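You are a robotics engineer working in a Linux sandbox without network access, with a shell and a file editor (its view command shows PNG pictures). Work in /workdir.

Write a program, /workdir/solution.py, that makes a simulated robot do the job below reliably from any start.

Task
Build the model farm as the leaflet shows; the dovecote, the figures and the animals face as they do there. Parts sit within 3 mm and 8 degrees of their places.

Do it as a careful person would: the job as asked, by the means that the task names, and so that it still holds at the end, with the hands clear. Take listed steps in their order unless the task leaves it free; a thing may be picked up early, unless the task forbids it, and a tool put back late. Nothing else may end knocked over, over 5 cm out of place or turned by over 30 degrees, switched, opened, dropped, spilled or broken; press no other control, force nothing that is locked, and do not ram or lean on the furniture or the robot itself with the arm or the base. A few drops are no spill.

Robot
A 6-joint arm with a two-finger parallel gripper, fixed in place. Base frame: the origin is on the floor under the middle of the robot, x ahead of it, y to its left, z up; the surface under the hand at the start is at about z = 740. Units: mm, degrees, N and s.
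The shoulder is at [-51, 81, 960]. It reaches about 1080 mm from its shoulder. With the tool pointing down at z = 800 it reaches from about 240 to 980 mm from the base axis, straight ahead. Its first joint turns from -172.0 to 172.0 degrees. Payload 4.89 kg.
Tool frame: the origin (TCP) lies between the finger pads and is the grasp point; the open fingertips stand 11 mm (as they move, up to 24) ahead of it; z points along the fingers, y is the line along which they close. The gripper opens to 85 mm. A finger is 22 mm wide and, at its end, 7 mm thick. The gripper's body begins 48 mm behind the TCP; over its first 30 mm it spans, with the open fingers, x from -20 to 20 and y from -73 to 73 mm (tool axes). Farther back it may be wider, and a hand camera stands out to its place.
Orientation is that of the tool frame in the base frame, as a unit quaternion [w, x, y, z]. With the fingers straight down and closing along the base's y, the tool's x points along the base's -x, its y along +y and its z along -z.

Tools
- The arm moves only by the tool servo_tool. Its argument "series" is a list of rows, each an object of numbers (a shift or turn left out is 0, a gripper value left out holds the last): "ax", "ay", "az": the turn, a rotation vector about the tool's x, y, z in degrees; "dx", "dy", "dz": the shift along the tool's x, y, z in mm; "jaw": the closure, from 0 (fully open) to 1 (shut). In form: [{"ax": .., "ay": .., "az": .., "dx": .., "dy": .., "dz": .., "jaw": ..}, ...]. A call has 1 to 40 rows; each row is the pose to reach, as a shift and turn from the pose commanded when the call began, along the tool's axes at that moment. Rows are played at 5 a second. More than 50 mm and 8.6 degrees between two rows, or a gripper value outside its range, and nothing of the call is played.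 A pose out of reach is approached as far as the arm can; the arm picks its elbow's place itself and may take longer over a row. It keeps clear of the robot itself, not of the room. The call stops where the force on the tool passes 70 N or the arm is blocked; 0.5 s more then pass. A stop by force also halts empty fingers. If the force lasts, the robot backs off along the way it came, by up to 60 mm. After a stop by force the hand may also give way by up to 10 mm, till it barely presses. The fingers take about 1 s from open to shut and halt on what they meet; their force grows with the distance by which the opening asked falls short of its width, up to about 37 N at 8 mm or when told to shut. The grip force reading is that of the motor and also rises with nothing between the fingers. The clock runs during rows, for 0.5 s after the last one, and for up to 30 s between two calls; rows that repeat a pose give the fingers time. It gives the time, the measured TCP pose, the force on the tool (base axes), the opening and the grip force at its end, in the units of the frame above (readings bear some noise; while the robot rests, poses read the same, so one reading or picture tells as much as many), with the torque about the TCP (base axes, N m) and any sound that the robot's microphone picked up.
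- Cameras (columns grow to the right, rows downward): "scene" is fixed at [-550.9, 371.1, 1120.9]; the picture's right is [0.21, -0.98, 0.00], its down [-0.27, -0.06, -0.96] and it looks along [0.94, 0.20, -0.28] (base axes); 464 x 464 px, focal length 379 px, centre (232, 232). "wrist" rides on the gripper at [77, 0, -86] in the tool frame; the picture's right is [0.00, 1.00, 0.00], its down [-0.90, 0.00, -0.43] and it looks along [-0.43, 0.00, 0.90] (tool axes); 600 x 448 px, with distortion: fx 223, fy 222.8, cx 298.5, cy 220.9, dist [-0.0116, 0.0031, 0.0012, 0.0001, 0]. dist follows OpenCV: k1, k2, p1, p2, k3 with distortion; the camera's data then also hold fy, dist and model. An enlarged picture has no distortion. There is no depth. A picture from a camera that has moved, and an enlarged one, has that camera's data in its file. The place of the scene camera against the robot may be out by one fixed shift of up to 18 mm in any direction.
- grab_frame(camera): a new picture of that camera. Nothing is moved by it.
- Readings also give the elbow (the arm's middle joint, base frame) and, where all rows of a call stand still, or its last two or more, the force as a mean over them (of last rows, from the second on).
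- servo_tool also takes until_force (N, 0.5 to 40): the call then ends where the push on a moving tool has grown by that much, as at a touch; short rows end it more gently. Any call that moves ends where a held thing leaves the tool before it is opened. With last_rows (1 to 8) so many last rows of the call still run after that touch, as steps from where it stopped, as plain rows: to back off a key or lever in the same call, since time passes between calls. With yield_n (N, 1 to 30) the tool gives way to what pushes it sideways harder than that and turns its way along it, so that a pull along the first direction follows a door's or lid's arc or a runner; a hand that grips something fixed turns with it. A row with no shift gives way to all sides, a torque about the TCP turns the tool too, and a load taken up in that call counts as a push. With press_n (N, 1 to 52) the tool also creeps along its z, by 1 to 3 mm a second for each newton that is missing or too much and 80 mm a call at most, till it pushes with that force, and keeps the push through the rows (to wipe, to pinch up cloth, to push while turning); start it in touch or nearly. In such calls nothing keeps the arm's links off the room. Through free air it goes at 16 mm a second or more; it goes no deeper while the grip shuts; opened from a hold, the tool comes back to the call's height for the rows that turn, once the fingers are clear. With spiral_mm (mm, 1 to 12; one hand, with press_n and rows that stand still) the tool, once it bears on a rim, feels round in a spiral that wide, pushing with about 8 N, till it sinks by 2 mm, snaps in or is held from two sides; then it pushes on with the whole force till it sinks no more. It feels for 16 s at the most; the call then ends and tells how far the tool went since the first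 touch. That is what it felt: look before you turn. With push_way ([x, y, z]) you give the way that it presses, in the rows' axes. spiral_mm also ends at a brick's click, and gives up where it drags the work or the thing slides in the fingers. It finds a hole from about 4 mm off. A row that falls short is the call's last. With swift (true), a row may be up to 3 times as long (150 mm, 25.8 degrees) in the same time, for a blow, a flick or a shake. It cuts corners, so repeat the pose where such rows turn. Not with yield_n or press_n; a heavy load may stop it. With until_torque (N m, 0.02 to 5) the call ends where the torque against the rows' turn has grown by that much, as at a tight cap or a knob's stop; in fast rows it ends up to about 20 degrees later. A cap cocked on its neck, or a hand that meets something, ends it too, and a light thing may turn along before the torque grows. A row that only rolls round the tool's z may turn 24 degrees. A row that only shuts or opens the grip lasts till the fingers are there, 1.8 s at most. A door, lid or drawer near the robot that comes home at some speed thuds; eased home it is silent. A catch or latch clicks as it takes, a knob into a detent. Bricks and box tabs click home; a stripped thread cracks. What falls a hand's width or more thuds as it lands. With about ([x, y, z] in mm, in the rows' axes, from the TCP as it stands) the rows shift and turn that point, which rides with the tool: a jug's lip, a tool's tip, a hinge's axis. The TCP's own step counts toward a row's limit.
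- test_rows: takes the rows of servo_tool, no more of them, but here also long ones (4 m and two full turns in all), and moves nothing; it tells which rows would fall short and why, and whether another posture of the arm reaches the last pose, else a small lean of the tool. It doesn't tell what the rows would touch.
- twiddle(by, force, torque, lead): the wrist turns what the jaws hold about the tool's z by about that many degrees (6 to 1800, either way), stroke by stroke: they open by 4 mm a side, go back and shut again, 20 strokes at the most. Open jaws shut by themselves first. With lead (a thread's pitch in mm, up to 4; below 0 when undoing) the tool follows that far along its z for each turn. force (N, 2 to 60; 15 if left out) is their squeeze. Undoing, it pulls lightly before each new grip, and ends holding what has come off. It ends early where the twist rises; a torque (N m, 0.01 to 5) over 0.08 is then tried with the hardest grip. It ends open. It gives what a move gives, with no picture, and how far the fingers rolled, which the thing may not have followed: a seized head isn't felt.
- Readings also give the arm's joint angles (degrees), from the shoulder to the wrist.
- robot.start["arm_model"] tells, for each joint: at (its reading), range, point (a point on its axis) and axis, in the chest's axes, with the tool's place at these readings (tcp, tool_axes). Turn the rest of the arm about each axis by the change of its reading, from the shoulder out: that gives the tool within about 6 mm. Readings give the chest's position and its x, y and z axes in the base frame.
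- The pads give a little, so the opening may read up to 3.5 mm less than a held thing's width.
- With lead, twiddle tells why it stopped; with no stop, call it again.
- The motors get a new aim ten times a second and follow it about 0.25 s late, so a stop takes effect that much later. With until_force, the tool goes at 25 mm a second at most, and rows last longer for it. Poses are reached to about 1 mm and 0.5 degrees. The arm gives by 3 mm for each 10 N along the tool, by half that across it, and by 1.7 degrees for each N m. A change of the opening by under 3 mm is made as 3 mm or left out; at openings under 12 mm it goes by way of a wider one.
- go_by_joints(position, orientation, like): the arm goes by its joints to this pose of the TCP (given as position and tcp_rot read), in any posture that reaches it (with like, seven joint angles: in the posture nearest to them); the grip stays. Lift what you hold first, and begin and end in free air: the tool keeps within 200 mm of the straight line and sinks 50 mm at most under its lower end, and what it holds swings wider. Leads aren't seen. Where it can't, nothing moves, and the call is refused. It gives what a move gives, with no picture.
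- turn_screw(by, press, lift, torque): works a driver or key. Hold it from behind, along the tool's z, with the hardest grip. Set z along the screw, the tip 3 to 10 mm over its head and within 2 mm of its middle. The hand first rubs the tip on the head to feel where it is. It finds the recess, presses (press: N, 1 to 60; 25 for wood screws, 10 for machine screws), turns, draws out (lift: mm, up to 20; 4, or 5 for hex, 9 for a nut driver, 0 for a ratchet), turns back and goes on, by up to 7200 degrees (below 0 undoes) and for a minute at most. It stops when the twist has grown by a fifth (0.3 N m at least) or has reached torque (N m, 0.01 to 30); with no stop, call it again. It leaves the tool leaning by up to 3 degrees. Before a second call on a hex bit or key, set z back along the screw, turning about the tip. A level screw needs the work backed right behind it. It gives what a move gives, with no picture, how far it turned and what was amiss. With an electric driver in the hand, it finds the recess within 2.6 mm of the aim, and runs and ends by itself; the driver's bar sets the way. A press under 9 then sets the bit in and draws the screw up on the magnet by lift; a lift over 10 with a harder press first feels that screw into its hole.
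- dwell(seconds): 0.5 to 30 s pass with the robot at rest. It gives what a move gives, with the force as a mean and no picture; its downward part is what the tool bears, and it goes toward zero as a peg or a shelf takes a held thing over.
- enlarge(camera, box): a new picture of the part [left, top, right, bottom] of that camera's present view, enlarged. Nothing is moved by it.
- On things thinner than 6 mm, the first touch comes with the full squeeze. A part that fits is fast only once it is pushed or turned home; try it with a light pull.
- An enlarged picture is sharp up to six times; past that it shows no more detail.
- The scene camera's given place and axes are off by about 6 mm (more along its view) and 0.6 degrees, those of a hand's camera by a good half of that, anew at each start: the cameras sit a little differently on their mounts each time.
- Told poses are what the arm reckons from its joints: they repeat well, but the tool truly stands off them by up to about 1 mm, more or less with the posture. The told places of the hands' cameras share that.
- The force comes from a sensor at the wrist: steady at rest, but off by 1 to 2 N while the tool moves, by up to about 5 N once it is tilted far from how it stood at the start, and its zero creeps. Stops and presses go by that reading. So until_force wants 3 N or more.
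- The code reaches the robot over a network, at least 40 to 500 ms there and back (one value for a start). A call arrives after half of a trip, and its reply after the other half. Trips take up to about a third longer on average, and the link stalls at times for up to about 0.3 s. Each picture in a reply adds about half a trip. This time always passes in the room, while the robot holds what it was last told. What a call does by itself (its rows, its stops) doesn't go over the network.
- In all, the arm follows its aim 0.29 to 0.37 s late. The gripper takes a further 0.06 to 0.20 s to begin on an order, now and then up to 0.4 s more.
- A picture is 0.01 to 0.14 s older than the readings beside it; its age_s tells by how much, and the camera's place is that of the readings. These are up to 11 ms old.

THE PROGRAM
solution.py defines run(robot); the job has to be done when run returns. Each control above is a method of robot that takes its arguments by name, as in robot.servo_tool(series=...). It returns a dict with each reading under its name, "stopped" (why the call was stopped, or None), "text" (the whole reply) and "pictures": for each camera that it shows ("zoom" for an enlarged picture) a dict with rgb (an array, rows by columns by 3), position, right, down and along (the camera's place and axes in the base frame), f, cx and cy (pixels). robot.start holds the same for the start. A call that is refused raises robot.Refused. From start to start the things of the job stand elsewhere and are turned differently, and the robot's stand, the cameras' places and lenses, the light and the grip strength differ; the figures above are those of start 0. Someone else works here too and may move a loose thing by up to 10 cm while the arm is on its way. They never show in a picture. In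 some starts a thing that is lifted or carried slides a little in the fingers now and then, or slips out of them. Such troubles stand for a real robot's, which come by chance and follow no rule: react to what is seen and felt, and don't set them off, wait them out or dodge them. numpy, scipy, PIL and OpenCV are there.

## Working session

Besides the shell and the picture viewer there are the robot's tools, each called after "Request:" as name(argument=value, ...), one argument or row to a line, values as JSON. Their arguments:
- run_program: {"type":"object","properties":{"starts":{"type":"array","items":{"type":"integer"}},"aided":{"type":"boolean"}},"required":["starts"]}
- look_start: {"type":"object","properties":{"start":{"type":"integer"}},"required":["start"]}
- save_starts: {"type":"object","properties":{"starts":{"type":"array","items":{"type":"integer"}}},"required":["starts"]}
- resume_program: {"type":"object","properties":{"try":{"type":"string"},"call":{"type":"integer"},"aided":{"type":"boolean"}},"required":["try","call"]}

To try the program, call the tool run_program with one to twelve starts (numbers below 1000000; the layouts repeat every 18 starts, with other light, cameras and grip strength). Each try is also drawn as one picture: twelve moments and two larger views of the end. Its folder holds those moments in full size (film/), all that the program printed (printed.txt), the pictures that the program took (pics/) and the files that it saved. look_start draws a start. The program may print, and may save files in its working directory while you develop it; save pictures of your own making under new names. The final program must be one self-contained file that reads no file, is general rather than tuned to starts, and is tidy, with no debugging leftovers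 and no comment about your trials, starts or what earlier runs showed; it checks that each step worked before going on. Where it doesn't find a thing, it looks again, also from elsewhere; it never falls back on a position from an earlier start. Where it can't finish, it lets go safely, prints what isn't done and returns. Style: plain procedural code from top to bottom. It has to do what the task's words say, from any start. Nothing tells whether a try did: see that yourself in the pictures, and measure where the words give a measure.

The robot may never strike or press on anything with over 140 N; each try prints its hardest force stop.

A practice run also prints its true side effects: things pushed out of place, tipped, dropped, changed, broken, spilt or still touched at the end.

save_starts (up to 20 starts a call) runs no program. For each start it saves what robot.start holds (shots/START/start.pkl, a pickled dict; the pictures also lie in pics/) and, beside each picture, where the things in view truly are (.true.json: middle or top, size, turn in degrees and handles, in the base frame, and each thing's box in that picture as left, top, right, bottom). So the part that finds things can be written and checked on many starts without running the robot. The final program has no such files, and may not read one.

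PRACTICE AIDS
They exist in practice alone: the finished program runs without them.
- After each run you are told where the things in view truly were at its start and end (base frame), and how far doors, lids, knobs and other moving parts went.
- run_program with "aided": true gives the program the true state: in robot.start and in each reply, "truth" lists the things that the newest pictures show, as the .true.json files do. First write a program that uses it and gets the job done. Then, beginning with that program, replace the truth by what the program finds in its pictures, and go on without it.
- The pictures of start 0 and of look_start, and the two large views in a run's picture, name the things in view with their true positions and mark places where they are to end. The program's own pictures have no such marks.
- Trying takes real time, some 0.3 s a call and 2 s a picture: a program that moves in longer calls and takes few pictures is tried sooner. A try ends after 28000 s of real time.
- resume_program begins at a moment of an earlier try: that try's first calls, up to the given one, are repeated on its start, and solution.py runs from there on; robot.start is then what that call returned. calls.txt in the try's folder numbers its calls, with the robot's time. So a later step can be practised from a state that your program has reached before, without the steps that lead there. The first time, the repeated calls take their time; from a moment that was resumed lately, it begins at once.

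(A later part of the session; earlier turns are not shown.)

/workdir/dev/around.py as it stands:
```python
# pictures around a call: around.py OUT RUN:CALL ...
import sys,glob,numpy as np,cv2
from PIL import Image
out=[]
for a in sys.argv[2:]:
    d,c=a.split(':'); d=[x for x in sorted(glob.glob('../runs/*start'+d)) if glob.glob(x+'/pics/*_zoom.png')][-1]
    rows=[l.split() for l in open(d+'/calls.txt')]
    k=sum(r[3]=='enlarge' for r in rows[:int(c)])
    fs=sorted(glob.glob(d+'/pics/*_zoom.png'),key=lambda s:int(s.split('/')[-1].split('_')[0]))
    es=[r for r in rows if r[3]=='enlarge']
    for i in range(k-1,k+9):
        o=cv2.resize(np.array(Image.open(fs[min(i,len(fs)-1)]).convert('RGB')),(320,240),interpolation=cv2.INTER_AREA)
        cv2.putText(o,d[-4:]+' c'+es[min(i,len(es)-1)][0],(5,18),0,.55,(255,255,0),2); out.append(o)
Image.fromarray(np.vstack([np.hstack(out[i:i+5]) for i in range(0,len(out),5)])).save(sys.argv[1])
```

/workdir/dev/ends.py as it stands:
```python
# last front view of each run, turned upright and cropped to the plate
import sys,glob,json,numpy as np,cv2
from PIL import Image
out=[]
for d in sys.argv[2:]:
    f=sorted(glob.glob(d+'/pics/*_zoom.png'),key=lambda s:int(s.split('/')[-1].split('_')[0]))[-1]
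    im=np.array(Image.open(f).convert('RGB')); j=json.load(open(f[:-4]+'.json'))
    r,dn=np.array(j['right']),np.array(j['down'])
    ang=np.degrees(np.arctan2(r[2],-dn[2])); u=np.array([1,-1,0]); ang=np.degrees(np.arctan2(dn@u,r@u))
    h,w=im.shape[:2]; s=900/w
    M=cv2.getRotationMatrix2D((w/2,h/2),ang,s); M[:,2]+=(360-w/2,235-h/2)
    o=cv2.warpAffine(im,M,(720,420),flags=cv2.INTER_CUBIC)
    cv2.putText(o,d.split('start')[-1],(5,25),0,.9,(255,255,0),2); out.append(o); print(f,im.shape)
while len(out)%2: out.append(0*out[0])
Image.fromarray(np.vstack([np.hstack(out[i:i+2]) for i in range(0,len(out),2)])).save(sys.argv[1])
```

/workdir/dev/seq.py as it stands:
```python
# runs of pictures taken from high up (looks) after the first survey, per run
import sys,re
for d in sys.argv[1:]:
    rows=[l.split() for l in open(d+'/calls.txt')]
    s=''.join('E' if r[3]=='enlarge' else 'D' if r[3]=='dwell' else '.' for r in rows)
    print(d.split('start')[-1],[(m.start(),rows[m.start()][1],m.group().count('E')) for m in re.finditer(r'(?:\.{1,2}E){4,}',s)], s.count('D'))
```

View /workdir/dev/m2.png

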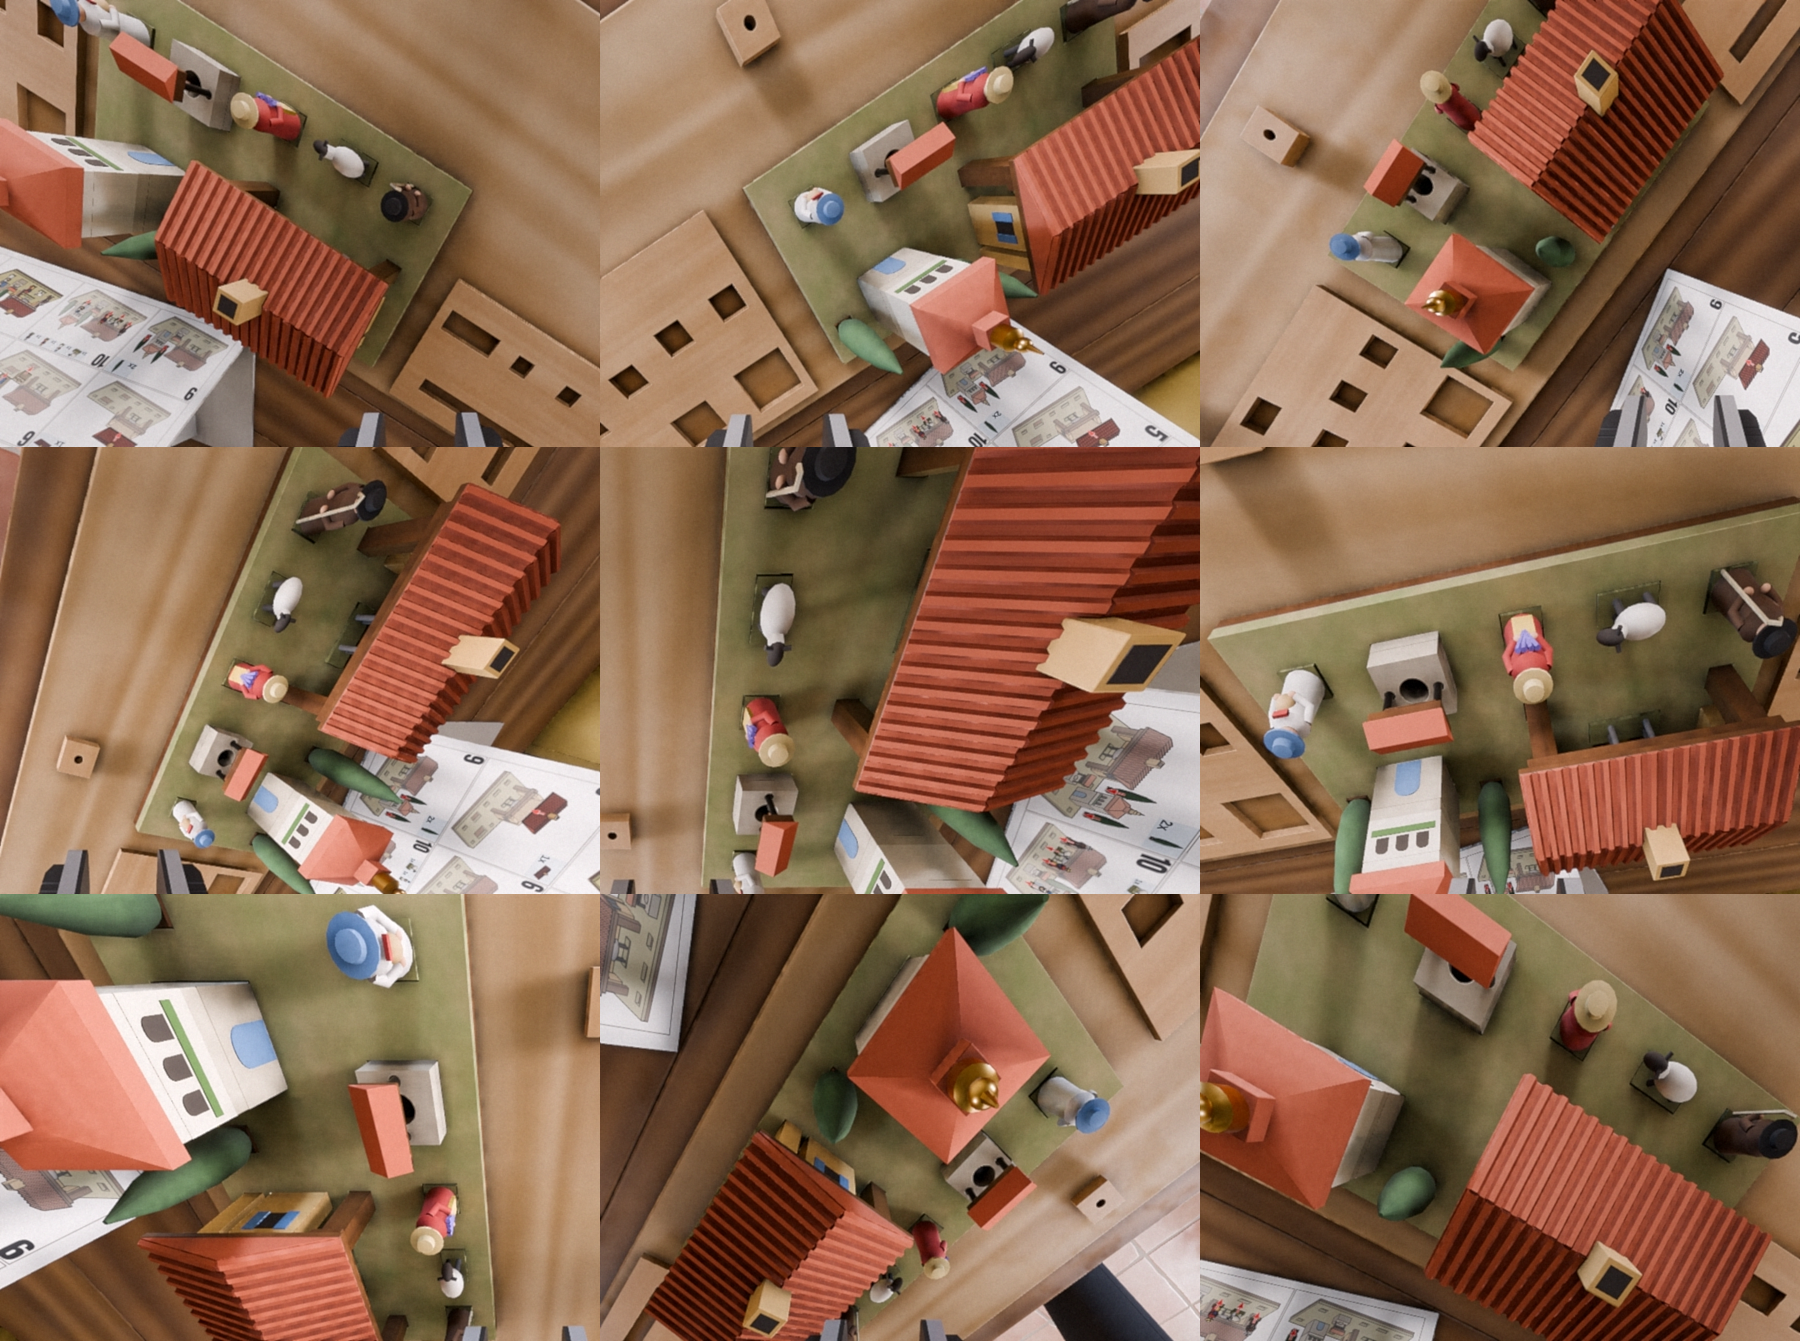

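```bash
cd /workdir/dev; python around.py m3.png 8101:198 8106:260 8110:173; python around.py m4.png 8113:240 8116:431; ls ../runs/047_start8106/film
```

```text
00_0s.png
01_37s.png
02_59s.png
03_127s.png
04_189s.png
05_265s.png
06_336s.png
07_466s.png
08_658s.png
09_873s.png
10_972s.png
11_1114s.png
```

View /workdir/dev/m3.png

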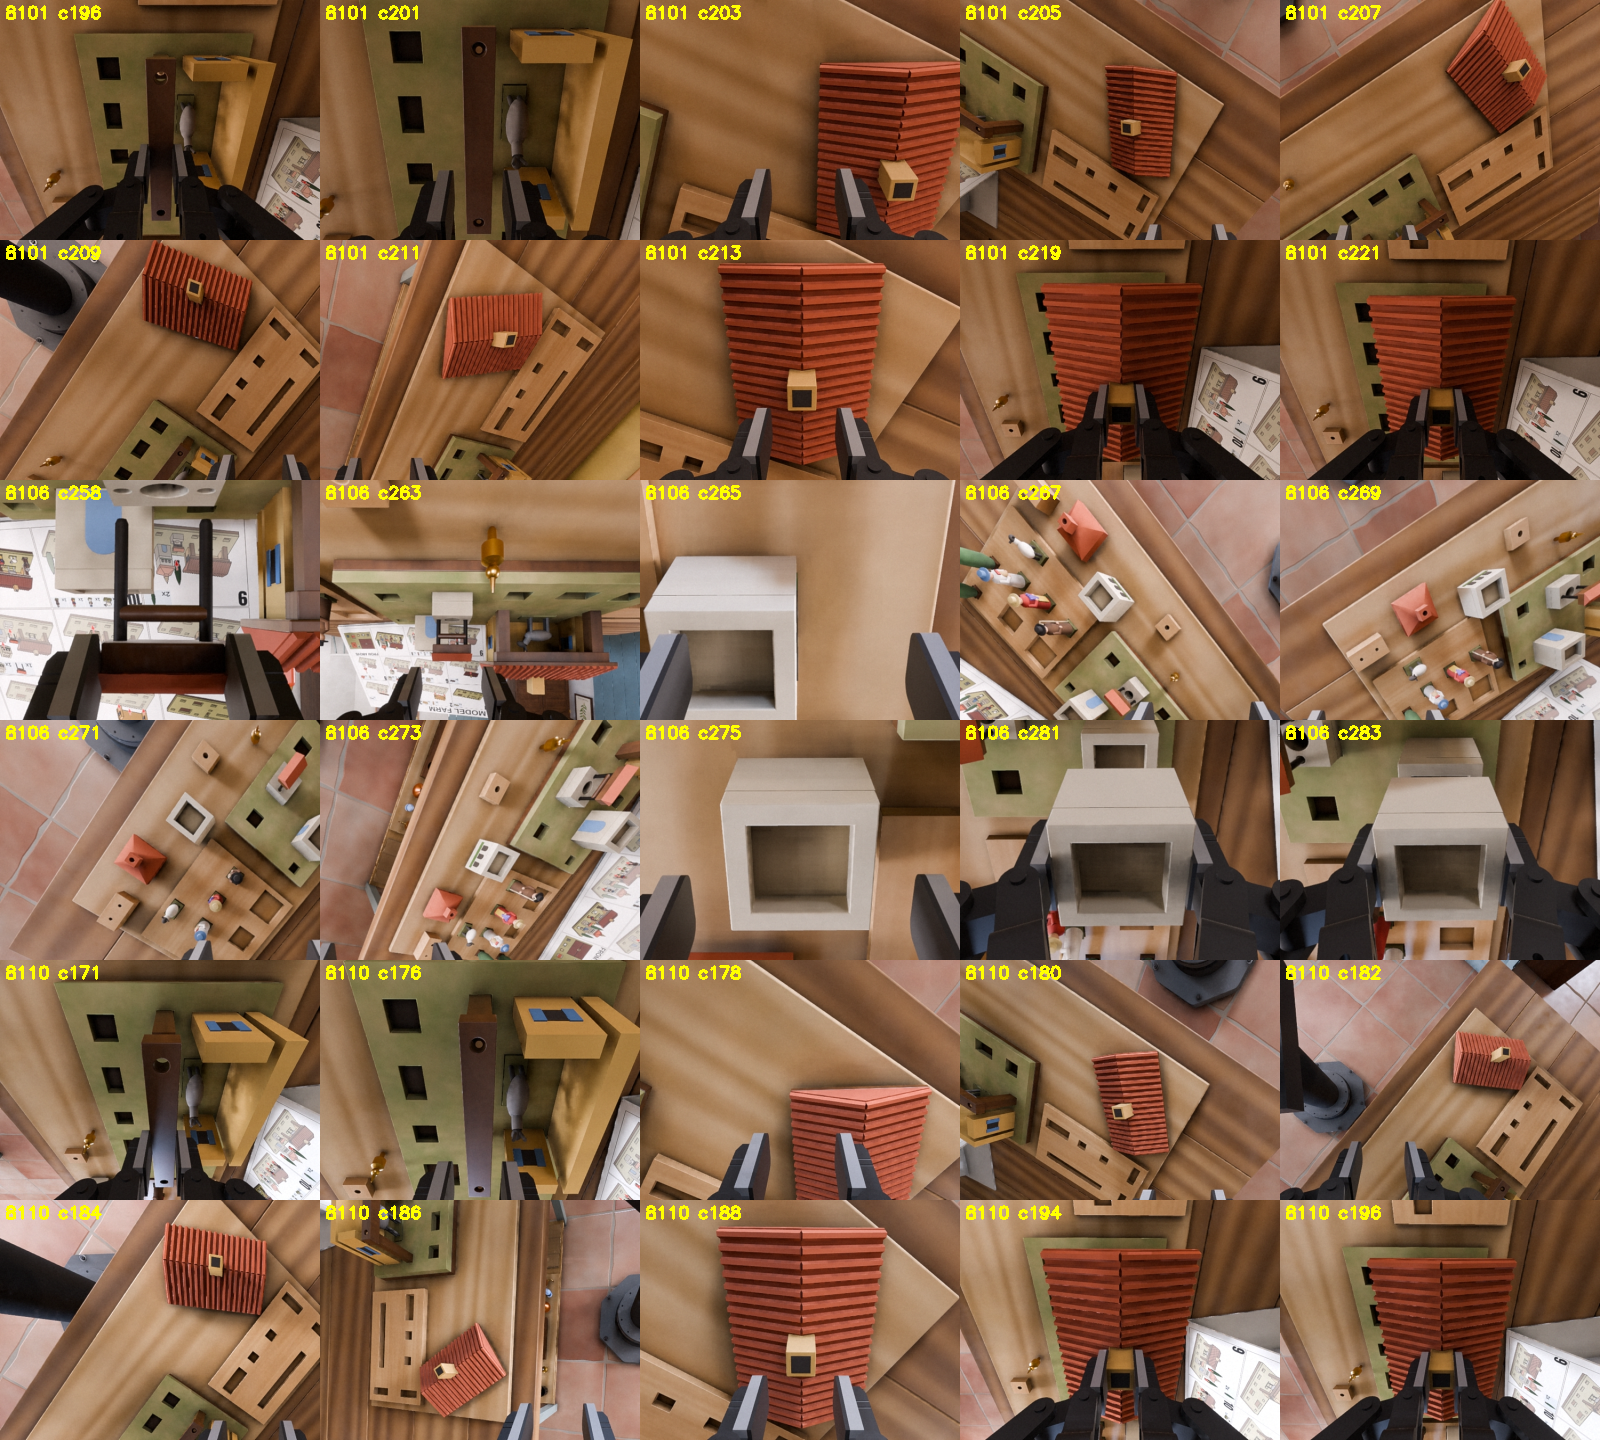

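View /workdir/dev/m4.png

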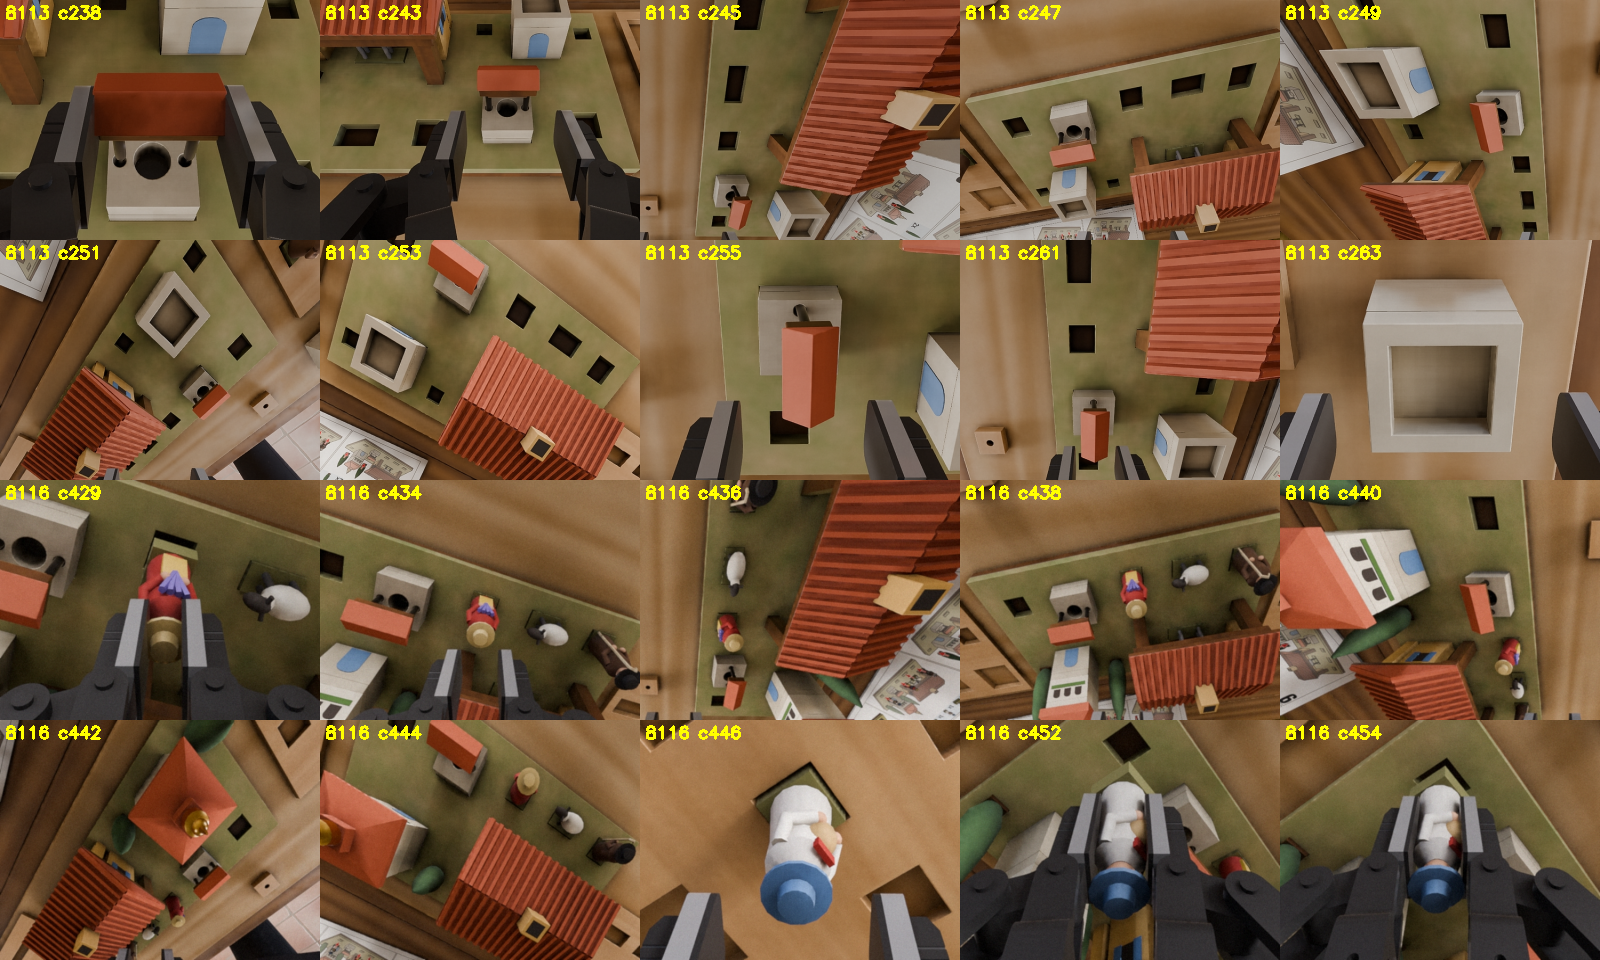

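View /workdir/runs/047_start8106/film.png

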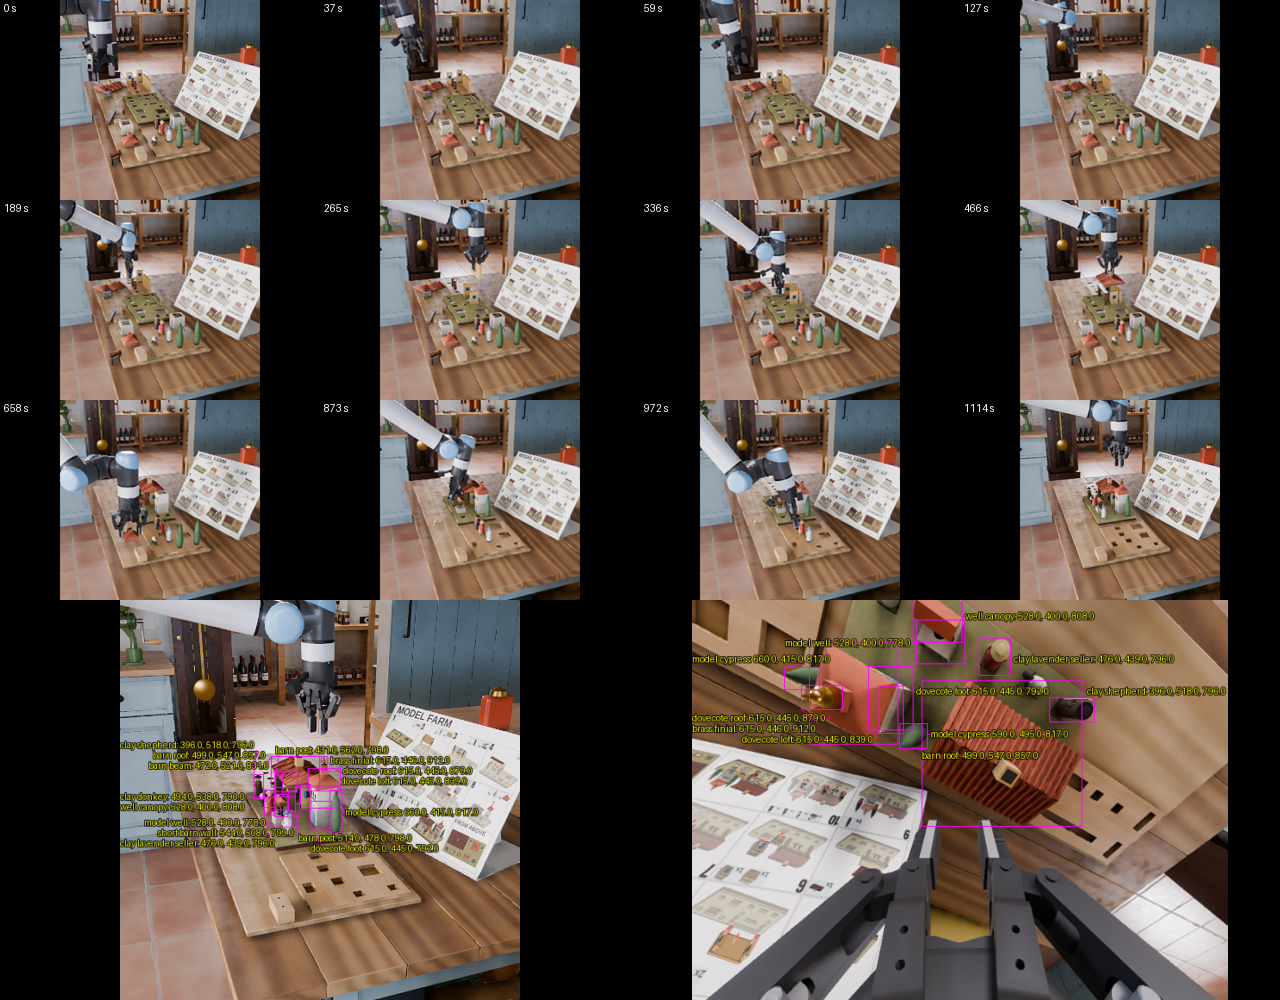

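```bash
cd /workdir/dev; grep enlarge ../runs/047_start8106/calls.txt | awk '$2>380 && $2<470'; python around.py m3.png 8106:180
```

```text
175 381.2 s enlarge
181 395.4 s enlarge
183 397.3 s enlarge
188 408.6 s enlarge
190 418.2 s enlarge
196 431.3 s enlarge
198 433.2 s enlarge
203 444.4 s enlarge
205 451.2 s enlarge
211 465.7 s enlarge
213 469.0 s enlarge
```

View /workdir/dev/m3.png

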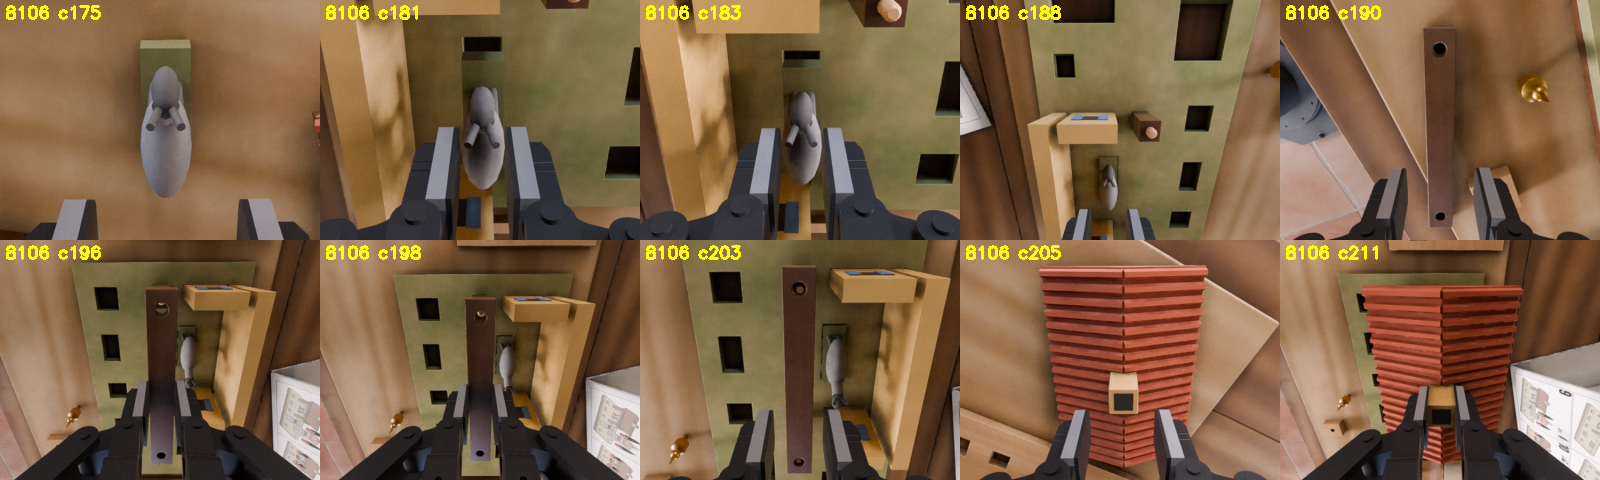

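Request:
run_program(
  starts=[8102,8105,8108,8111,8114,8117],
)

```text
start 8102: the program ran to its end; ended at 1363 s after 624 calls; force stops 0; side effects: none; picture: runs/048_start8102/film.png
truly, at the start (base frame, mm): long barn wall middle [424.0, 615.0, 789.0], turned -45.0 degrees; short barn wall middle [327.0, 546.0, 789.0], turned 63.0 degrees; short barn wall middle [290.0, 644.0, 789.0], turned -45.0 degrees; barn post middle [339.0, 601.0, 788.0], turned -45.0 degrees; barn post middle [375.0, 566.0, 788.0], turned -45.0 degrees; clay donkey middle [415.0, 525.0, 780.0], turned -45.0 degrees; barn beam middle [381.0, 239.0, 756.0], turned -30.0 degrees; barn roof middle [262.0, 495.0, 779.0], turned -45.0 degrees; dovecote foot middle [764.0, 255.0, 782.0], turned -45.0 degrees; dovecote loft middle [597.0, 117.0, 777.0], turned -45.0 degrees; dovecote roof middle [654.0, 53.0, 775.0], turned -45.0 degrees; brass finial middle [510.0, 212.0, 773.0], turned 131.0 degrees; model cypress middle [884.0, 156.0, 807.0], turned -45.0 degrees; model cypress middle [834.0, 106.0, 807.0], turned -45.0 degrees; model well middle [820.0, 198.0, 768.0], turned -45.0 degrees; well canopy middle [748.0, 32.0, 764.0], turned 33.0 degrees
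truly, at the end (base frame, mm): long barn wall middle [559.0, 467.0, 799.0], turned -45.0 degrees; short barn wall middle [578.0, 403.0, 799.0], turned -45.0 degrees; short barn wall middle [494.0, 486.0, 799.0], turned -45.0 degrees; barn post middle [549.0, 373.0, 798.0], turned -135.0 degrees; barn post middle [465.0, 456.0, 798.0], turned 45.0 degrees; clay donkey middle [529.0, 433.0, 790.0], turned -45.0 degrees; barn beam middle [507.0, 414.0, 831.0], turned -45.0 degrees; barn roof middle [534.0, 443.0, 857.0], turned 135.0 degrees; dovecote foot middle [650.0, 339.0, 792.0], turned -45.0 degrees; dovecote loft middle [650.0, 339.0, 839.0], turned -45.0 degrees; dovecote roof middle [650.0, 339.0, 879.0], turned -45.0 degrees; brass finial middle [650.0, 339.0, 912.0], turned 28.0 degrees; model cypress middle [695.0, 310.0, 817.0], turned 45.0 degrees; model cypress middle [624.0, 389.0, 817.0], turned -135.0 degrees; model well middle [563.0, 295.0, 778.0], turned -45.0 degrees; well canopy middle [563.0, 295.0, 808.0], turned -45.0 degrees
The farm is built.

start 8105: the program ran to its end; ended at 1240 s after 487 calls; force stops 0; side effects: none; picture: runs/048_start8105/film.png
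truly, at the start (base frame, mm): long barn wall middle [354.0, 686.0, 789.0], turned -45.0 degrees; short barn wall middle [272.0, 767.0, 789.0], turned -45.0 degrees; short barn wall middle [193.0, 727.0, 789.0], turned -46.0 degrees; barn post middle [269.0, 672.0, 788.0], turned -45.0 degrees; barn post middle [304.0, 636.0, 788.0], turned -45.0 degrees; clay donkey middle [288.0, 529.0, 780.0], turned -3.0 degrees; barn beam middle [359.0, 349.0, 758.0], turned -22.0 degrees; barn roof middle [153.0, 609.0, 779.0], turned 123.0 degrees; dovecote foot middle [693.0, 325.0, 782.0], turned -45.0 degrees; dovecote loft middle [527.0, 187.0, 777.0], turned -45.0 degrees; dovecote roof middle [583.0, 124.0, 775.0], turned -45.0 degrees; brass finial middle [424.0, 265.0, 773.0], turned -24.0 degrees; model cypress middle [813.0, 226.0, 807.0], turned -45.0 degrees; model cypress middle [764.0, 177.0, 807.0], turned -45.0 degrees; model well middle [750.0, 269.0, 768.0], turned -45.0 degrees; well canopy middle [626.0, 14.0, 758.0], turned 162.0 degrees
truly, at the end (base frame, mm): long barn wall middle [487.0, 537.0, 799.0], turned -45.0 degrees; short barn wall middle [507.0, 473.0, 799.0], turned 135.0 degrees; short barn wall middle [424.0, 556.0, 799.0], turned -45.0 degrees; barn post middle [477.0, 443.0, 798.0], turned -135.0 degrees; barn post middle [394.0, 526.0, 798.0], turned 45.0 degrees; clay donkey middle [458.0, 503.0, 790.0], turned -45.0 degrees; barn beam middle [435.0, 486.0, 831.0], turned 135.0 degrees; barn roof middle [462.0, 512.0, 857.0], turned 135.0 degrees; dovecote foot middle [580.0, 409.0, 792.0], turned -45.0 degrees; dovecote loft middle [579.0, 409.0, 839.0], turned -45.0 degrees; dovecote roof middle [579.0, 409.0, 879.0], turned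 -45.0 degrees; brass finial middle [579.0, 409.0, 912.0], turned -67.0 degrees; model cypress middle [554.0, 459.0, 817.0], turned -44.0 degrees; model cypress middle [624.0, 380.0, 817.0], turned -136.0 degrees; model well middle [493.0, 365.0, 778.0], turned -44.0 degrees; well canopy middle [493.0, 365.0, 808.0], turned 136.0 degrees
The farm is built.

start 8108: the program ran to its end; ended at 1087 s after 465 calls; force stops 0; side effects: none; picture: runs/048_start8108/film.png
truly, at the start (base frame, mm): long barn wall middle [459.0, 721.0, 789.0], turned -45.0 degrees; short barn wall middle [261.0, 733.0, 789.0], turned -175.0 degrees; short barn wall middle [278.0, 834.0, 746.0], turned 106.0 degrees; barn post middle [375.0, 707.0, 788.0], turned -45.0 degrees; barn post middle [410.0, 672.0, 788.0], turned -45.0 degrees; clay donkey middle [451.0, 631.0, 780.0], turned -45.0 degrees; barn beam middle [456.0, 378.0, 758.0], turned -32.0 degrees; barn roof middle [327.0, 580.0, 779.0], turned -40.0 degrees; dovecote foot middle [799.0, 361.0, 782.0], turned -45.0 degrees; dovecote loft middle [633.0, 223.0, 777.0], turned -45.0 degrees; dovecote roof middle [689.0, 159.0, 775.0], turned -45.0 degrees; brass finial middle [590.0, 190.0, 773.0], turned 42.0 degrees; model cypress middle [919.0, 262.0, 807.0], turned -45.0 degrees; model cypress middle [870.0, 212.0, 807.0], turned -45.0 degrees; model well middle [856.0, 304.0, 768.0], turned -45.0 degrees; well canopy middle [551.0, 221.0, 759.0], turned -98.0 degrees
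truly, at the end (base frame, mm): short barn wall middle [530.0, 592.0, 799.0], turned -45.0 degrees; short barn wall middle [614.0, 509.0, 799.0], turned -45.0 degrees; barn post middle [583.0, 479.0, 798.0], turned -45.0 degrees; barn post middle [500.0, 563.0, 798.0], turned 45.0 degrees; clay donkey middle [564.0, 539.0, 790.0], turned -45.0 degrees; barn beam middle [542.0, 522.0, 831.0], turned 135.0 degrees; barn roof middle [568.0, 549.0, 857.0], turned 135.0 degrees; dovecote foot middle [685.0, 445.0, 792.0], turned -45.0 degrees; dovecote loft middle [685.0, 445.0, 839.0], turned -45.0 degrees; dovecote roof middle [685.0, 445.0, 879.0], turned 45.0 degrees; brass finial middle [685.0, 445.0, 912.0], turned 36.0 degrees; model cypress middle [730.0, 416.0, 817.0], turned 45.0 degrees; model cypress middle [660.0, 495.0, 817.0], turned 46.0 degrees; model well middle [599.0, 401.0, 778.0], turned -44.0 degrees; well canopy middle [599.0, 402.0, 809.0], turned 136.0 degrees; clay shepherd middle [466.0, 519.0, 796.0], turned -45.0 degrees
The farm is built.

start 8111: the program ran to its end; ended at 991 s after 431 calls; force stops 0; side effects: none; picture: runs/048_start8111/film.png
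truly, at the start (base frame, mm): long barn wall middle [389.0, 721.0, 789.0], turned -45.0 degrees; short barn wall middle [278.0, 644.0, 789.0], turned -46.0 degrees; short barn wall middle [103.0, 717.0, 746.0], turned -49.0 degrees; barn post middle [304.0, 707.0, 788.0], turned -45.0 degrees; barn post middle [339.0, 672.0, 788.0], turned -45.0 degrees; clay donkey middle [333.0, 425.0, 780.0], turned 12.0 degrees; barn beam middle [274.0, 481.0, 758.0], turned 42.0 degrees; barn roof middle [197.0, 568.0, 779.0], turned 117.0 degrees; dovecote foot middle [728.0, 361.0, 782.0], turned -45.0 degrees; dovecote loft middle [562.0, 223.0, 777.0], turned -45.0 degrees; dovecote roof middle [619.0, 159.0, 775.0], turned -45.0 degrees; brass finial middle [397.0, 368.0, 773.0], turned 52.0 degrees; model cypress middle [848.0, 262.0, 807.0], turned -45.0 degrees; model cypress middle [799.0, 212.0, 807.0], turned -45.0 degrees; model well middle [785.0, 304.0, 768.0], turned -45.0 degrees; well canopy middle [706.0, -2.0, 763.0], turned 38.0 degrees
truly, at the end (base frame, mm): long barn wall middle [524.0, 573.0, 799.0], turned -45.0 degrees; short barn wall middle [459.0, 592.0, 799.0], turned -45.0 degrees; short barn wall middle [543.0, 509.0, 799.0], turned -45.0 degrees; barn post middle [430.0, 562.0, 798.0], turned -135.0 degrees; barn post middle [513.0, 479.0, 798.0], turned -45.0 degrees; clay donkey middle [493.0, 539.0, 790.0], turned -45.0 degrees; barn beam middle [471.0, 520.0, 831.0], turned -45.0 degrees; barn roof middle [498.0, 548.0, 857.0], turned -45.0 degrees; dovecote foot middle [615.0, 445.0, 792.0], turned -45.0 degrees; dovecote loft middle [615.0, 445.0, 839.0], turned -45.0 degrees; dovecote roof middle [615.0, 445.0, 879.0], turned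 -45.0 degrees; brass finial middle [615.0, 445.0, 912.0], turned -21.0 degrees; model cypress middle [590.0, 495.0, 817.0], turned -136.0 degrees; model cypress middle [659.0, 415.0, 817.0], turned -135.0 degrees; model well middle [528.0, 401.0, 778.0], turned -45.0 degrees; well canopy middle [528.0, 401.0, 808.0], turned -45.0 degrees
The farm is built.

start 8114: the program ran to its end; ended at 1157 s after 432 calls; force stops 0; side effects: none; picture: runs/048_start8114/film.png
truly, at the start (base frame, mm): long barn wall middle [424.0, 686.0, 789.0], turned -45.0 degrees; short barn wall middle [193.0, 663.0, 789.0], turned 162.0 degrees; short barn wall middle [290.0, 714.0, 789.0], turned -45.0 degrees; barn post middle [339.0, 672.0, 788.0], turned -45.0 degrees; barn post middle [375.0, 636.0, 788.0], turned -45.0 degrees; clay donkey middle [152.0, 507.0, 749.0], turned 134.0 degrees; barn beam middle [425.0, 342.0, 758.0], turned -29.0 degrees; barn roof middle [262.0, 566.0, 779.0], turned -45.0 degrees; dovecote foot middle [764.0, 325.0, 782.0], turned -45.0 degrees; dovecote loft middle [598.0, 187.0, 777.0], turned -45.0 degrees; dovecote roof middle [654.0, 124.0, 775.0], turned -45.0 degrees; brass finial middle [523.0, 289.0, 773.0], turned 170.0 degrees; model cypress middle [884.0, 226.0, 807.0], turned -45.0 degrees; model cypress middle [834.0, 177.0, 807.0], turned -45.0 degrees; model well middle [820.0, 269.0, 768.0], turned -45.0 degrees; well canopy middle [720.0, -44.0, 763.0], turned 68.0 degrees
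truly, at the end (base frame, mm): short barn wall middle [494.0, 557.0, 799.0], turned 135.0 degrees; short barn wall middle [578.0, 473.0, 799.0], turned -45.0 degrees; barn post middle [465.0, 527.0, 798.0], turned 45.0 degrees; barn post middle [549.0, 444.0, 798.0], turned -45.0 degrees; clay donkey middle [529.0, 504.0, 790.0], turned -45.0 degrees; barn beam middle [508.0, 485.0, 831.0], turned -45.0 degrees; barn roof middle [534.0, 512.0, 857.0], turned -45.0 degrees; dovecote foot middle [650.0, 410.0, 792.0], turned -45.0 degrees; dovecote loft middle [650.0, 410.0, 839.0], turned -45.0 degrees; dovecote roof middle [650.0, 410.0, 879.0], turned -135.0 degrees; brass finial middle [650.0, 410.0, 912.0], turned 125.0 degrees; model cypress middle [695.0, 380.0, 817.0], turned 46.0 degrees; model cypress middle [625.0, 459.0, 817.0], turned 136.0 degrees; model well middle [563.0, 366.0, 778.0], turned -45.0 degrees; well canopy middle [564.0, 366.0, 809.0], turned 135.0 degrees; clay shepherd middle [431.0, 484.0, 796.0], turned -45.0 degrees
The farm is built.

start 8117: the program ran to its end; ended at 1076 s after 460 calls; force stops 0; side effects: none; picture: runs/048_start8117/film.png
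truly, at the start (base frame, mm): long barn wall middle [318.0, 721.0, 789.0], turned -45.0 degrees; short barn wall middle [237.0, 803.0, 789.0], turned -45.0 degrees; short barn wall middle [184.0, 750.0, 789.0], turned -45.0 degrees; barn post middle [233.0, 707.0, 788.0], turned -45.0 degrees; barn post middle [269.0, 672.0, 788.0], turned -45.0 degrees; clay donkey middle [362.0, 328.0, 780.0], turned 89.0 degrees; barn beam middle [233.0, 440.0, 758.0], turned 48.0 degrees; barn roof middle [70.0, 623.0, 779.0], turned 68.0 degrees; dovecote foot middle [658.0, 361.0, 782.0], turned -45.0 degrees; dovecote loft middle [491.0, 223.0, 777.0], turned -45.0 degrees; dovecote roof middle [548.0, 159.0, 775.0], turned -45.0 degrees; brass finial middle [266.0, 352.0, 761.0], turned -5.0 degrees; model cypress middle [778.0, 262.0, 807.0], turned -45.0 degrees; model cypress middle [728.0, 212.0, 807.0], turned -45.0 degrees; model well middle [714.0, 304.0, 768.0], turned -45.0 degrees; well canopy middle [380.0, 199.0, 747.0], turned 97.0 degrees
truly, at the end (base frame, mm): long barn wall middle [453.0, 573.0, 799.0], turned -45.0 degrees; short barn wall middle [472.0, 509.0, 799.0], turned 135.0 degrees; short barn wall middle [388.0, 592.0, 799.0], turned -45.0 degrees; barn post middle [442.0, 479.0, 798.0], turned -45.0 degrees; barn post middle [359.0, 563.0, 798.0], turned -135.0 degrees; clay donkey middle [422.0, 540.0, 790.0], turned -45.0 degrees; barn beam middle [401.0, 522.0, 831.0], turned -45.0 degrees; barn roof middle [427.0, 549.0, 857.0], turned -45.0 degrees; dovecote foot middle [544.0, 445.0, 792.0], turned -45.0 degrees; dovecote loft middle [544.0, 445.0, 839.0], turned -45.0 degrees; dovecote roof middle [544.0, 445.0, 879.0], turned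 -45.0 degrees; brass finial middle [544.0, 445.0, 912.0], turned 29.0 degrees; model cypress middle [588.0, 415.0, 817.0], turned 45.0 degrees; model cypress middle [518.0, 495.0, 817.0], turned -134.0 degrees; model well middle [457.0, 401.0, 778.0], turned -45.0 degrees; well canopy middle [458.0, 401.0, 808.0], turned 136.0 degrees
The farm is built.
```

```bash
cd /workdir/dev; python ends.py m1.png ../runs/048_*; python seq.py ../runs/048_*
```

```text
../runs/048_start8102/pics/681_zoom.png (447, 600, 3)
../runs/048_start8105/pics/541_zoom.png (447, 600, 3)
../runs/048_start8108/pics/519_zoom.png (447, 600, 3)
../runs/048_start8111/pics/483_zoom.png (447, 600, 3)
../runs/048_start8114/pics/485_zoom.png (447, 600, 3)
../runs/048_start8117/pics/513_zoom.png (447, 600, 3)
8102 [(4, '12.0', 66), (188, '383.0', 9), (285, '594.1', 9), (435, '928.0', 13), (471, '1002.2', 6), (613, '1347.5', 5)] 0
8105 [(4, '14.2', 47), (270, '684.4', 7), (385, '1008.6', 7), (421, '1096.0', 14), (476, '1221.0', 5)] 0
8108 [(4, '11.8', 58), (158, '336.2', 7), (306, '693.8', 7), (454, '1069.5', 5)] 0
8111 [(4, '12.9', 34), (420, '975.7', 5)] 0
8114 [(4, '14.2', 42), (421, '1137.4', 5)] 0
8117 [(4, '11.4', 34), (120, '270.9', 9), (273, '624.9', 7), (449, '1059.5', 5)] 0
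```

View /workdir/dev/m1.png

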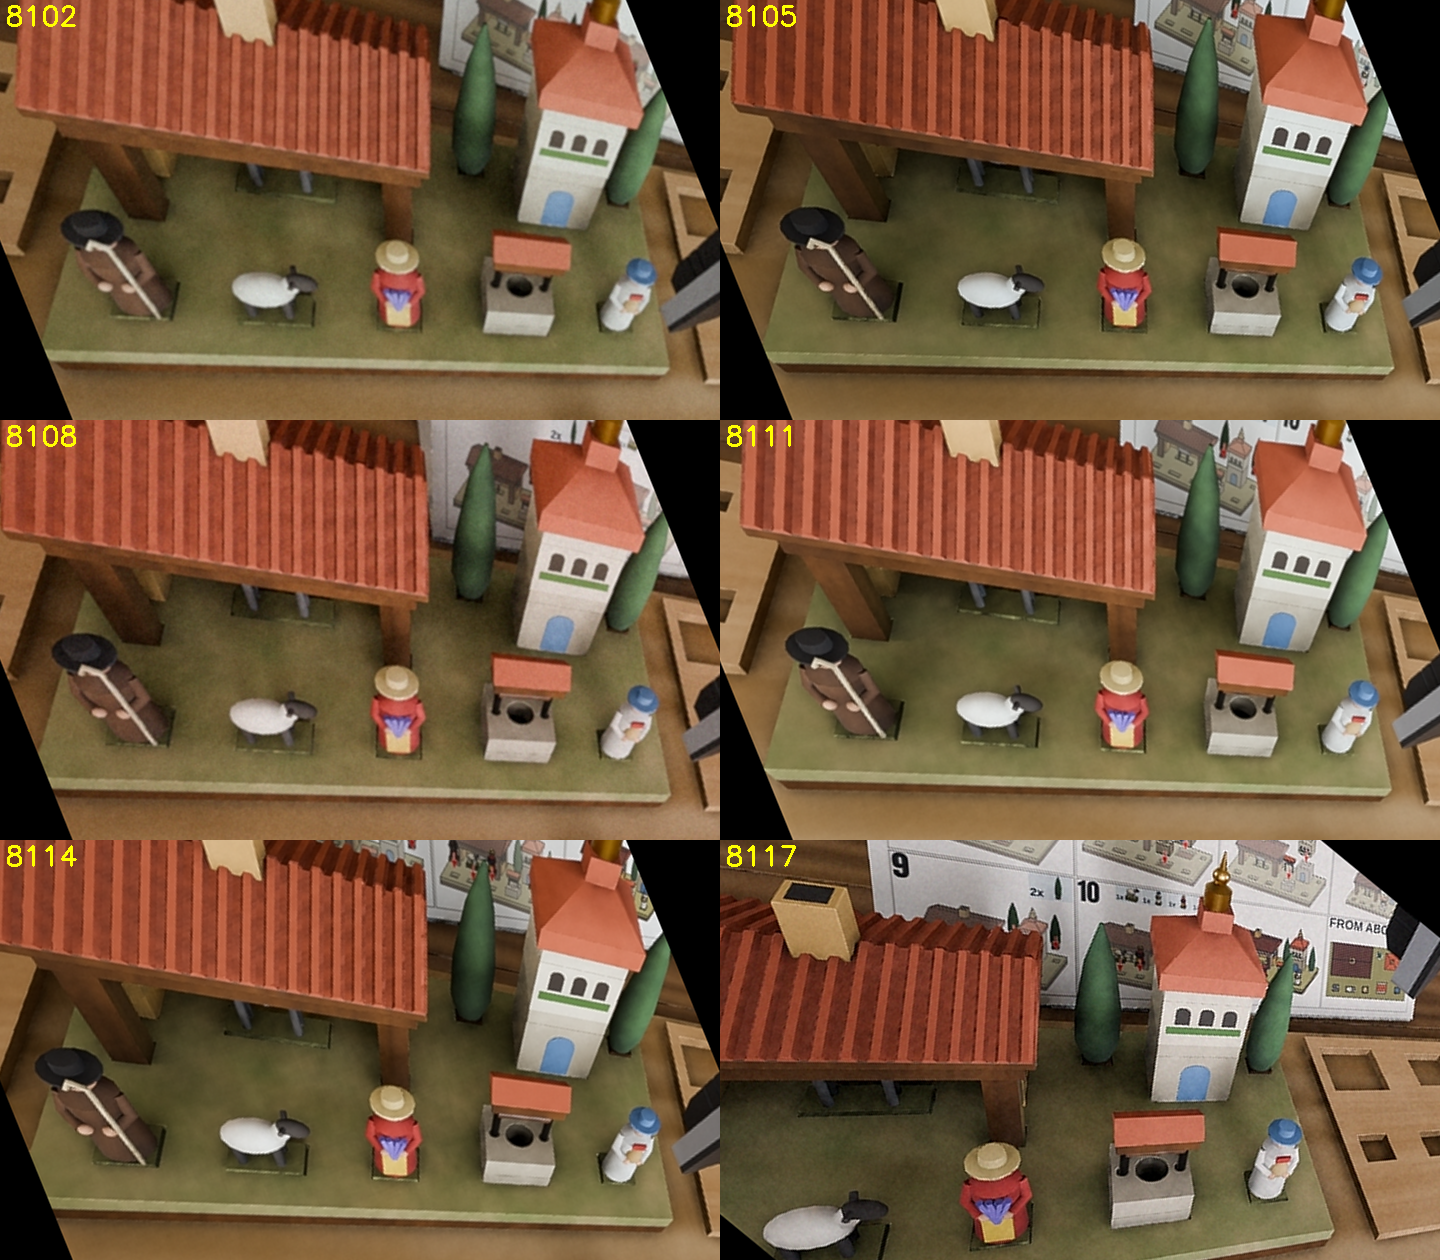

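```bash
cd /workdir/dev; python around.py m2.png 8102:186 8102:283 8102:433; python around.py m3.png 8102:471 8105:419 8117:118; python around.py m4.png 8105:270 8105:385 8108:158 8108:306 8117:273; python around.py m5.png 8117:440 8108:200 8114:185
```

```text
(no output)
```

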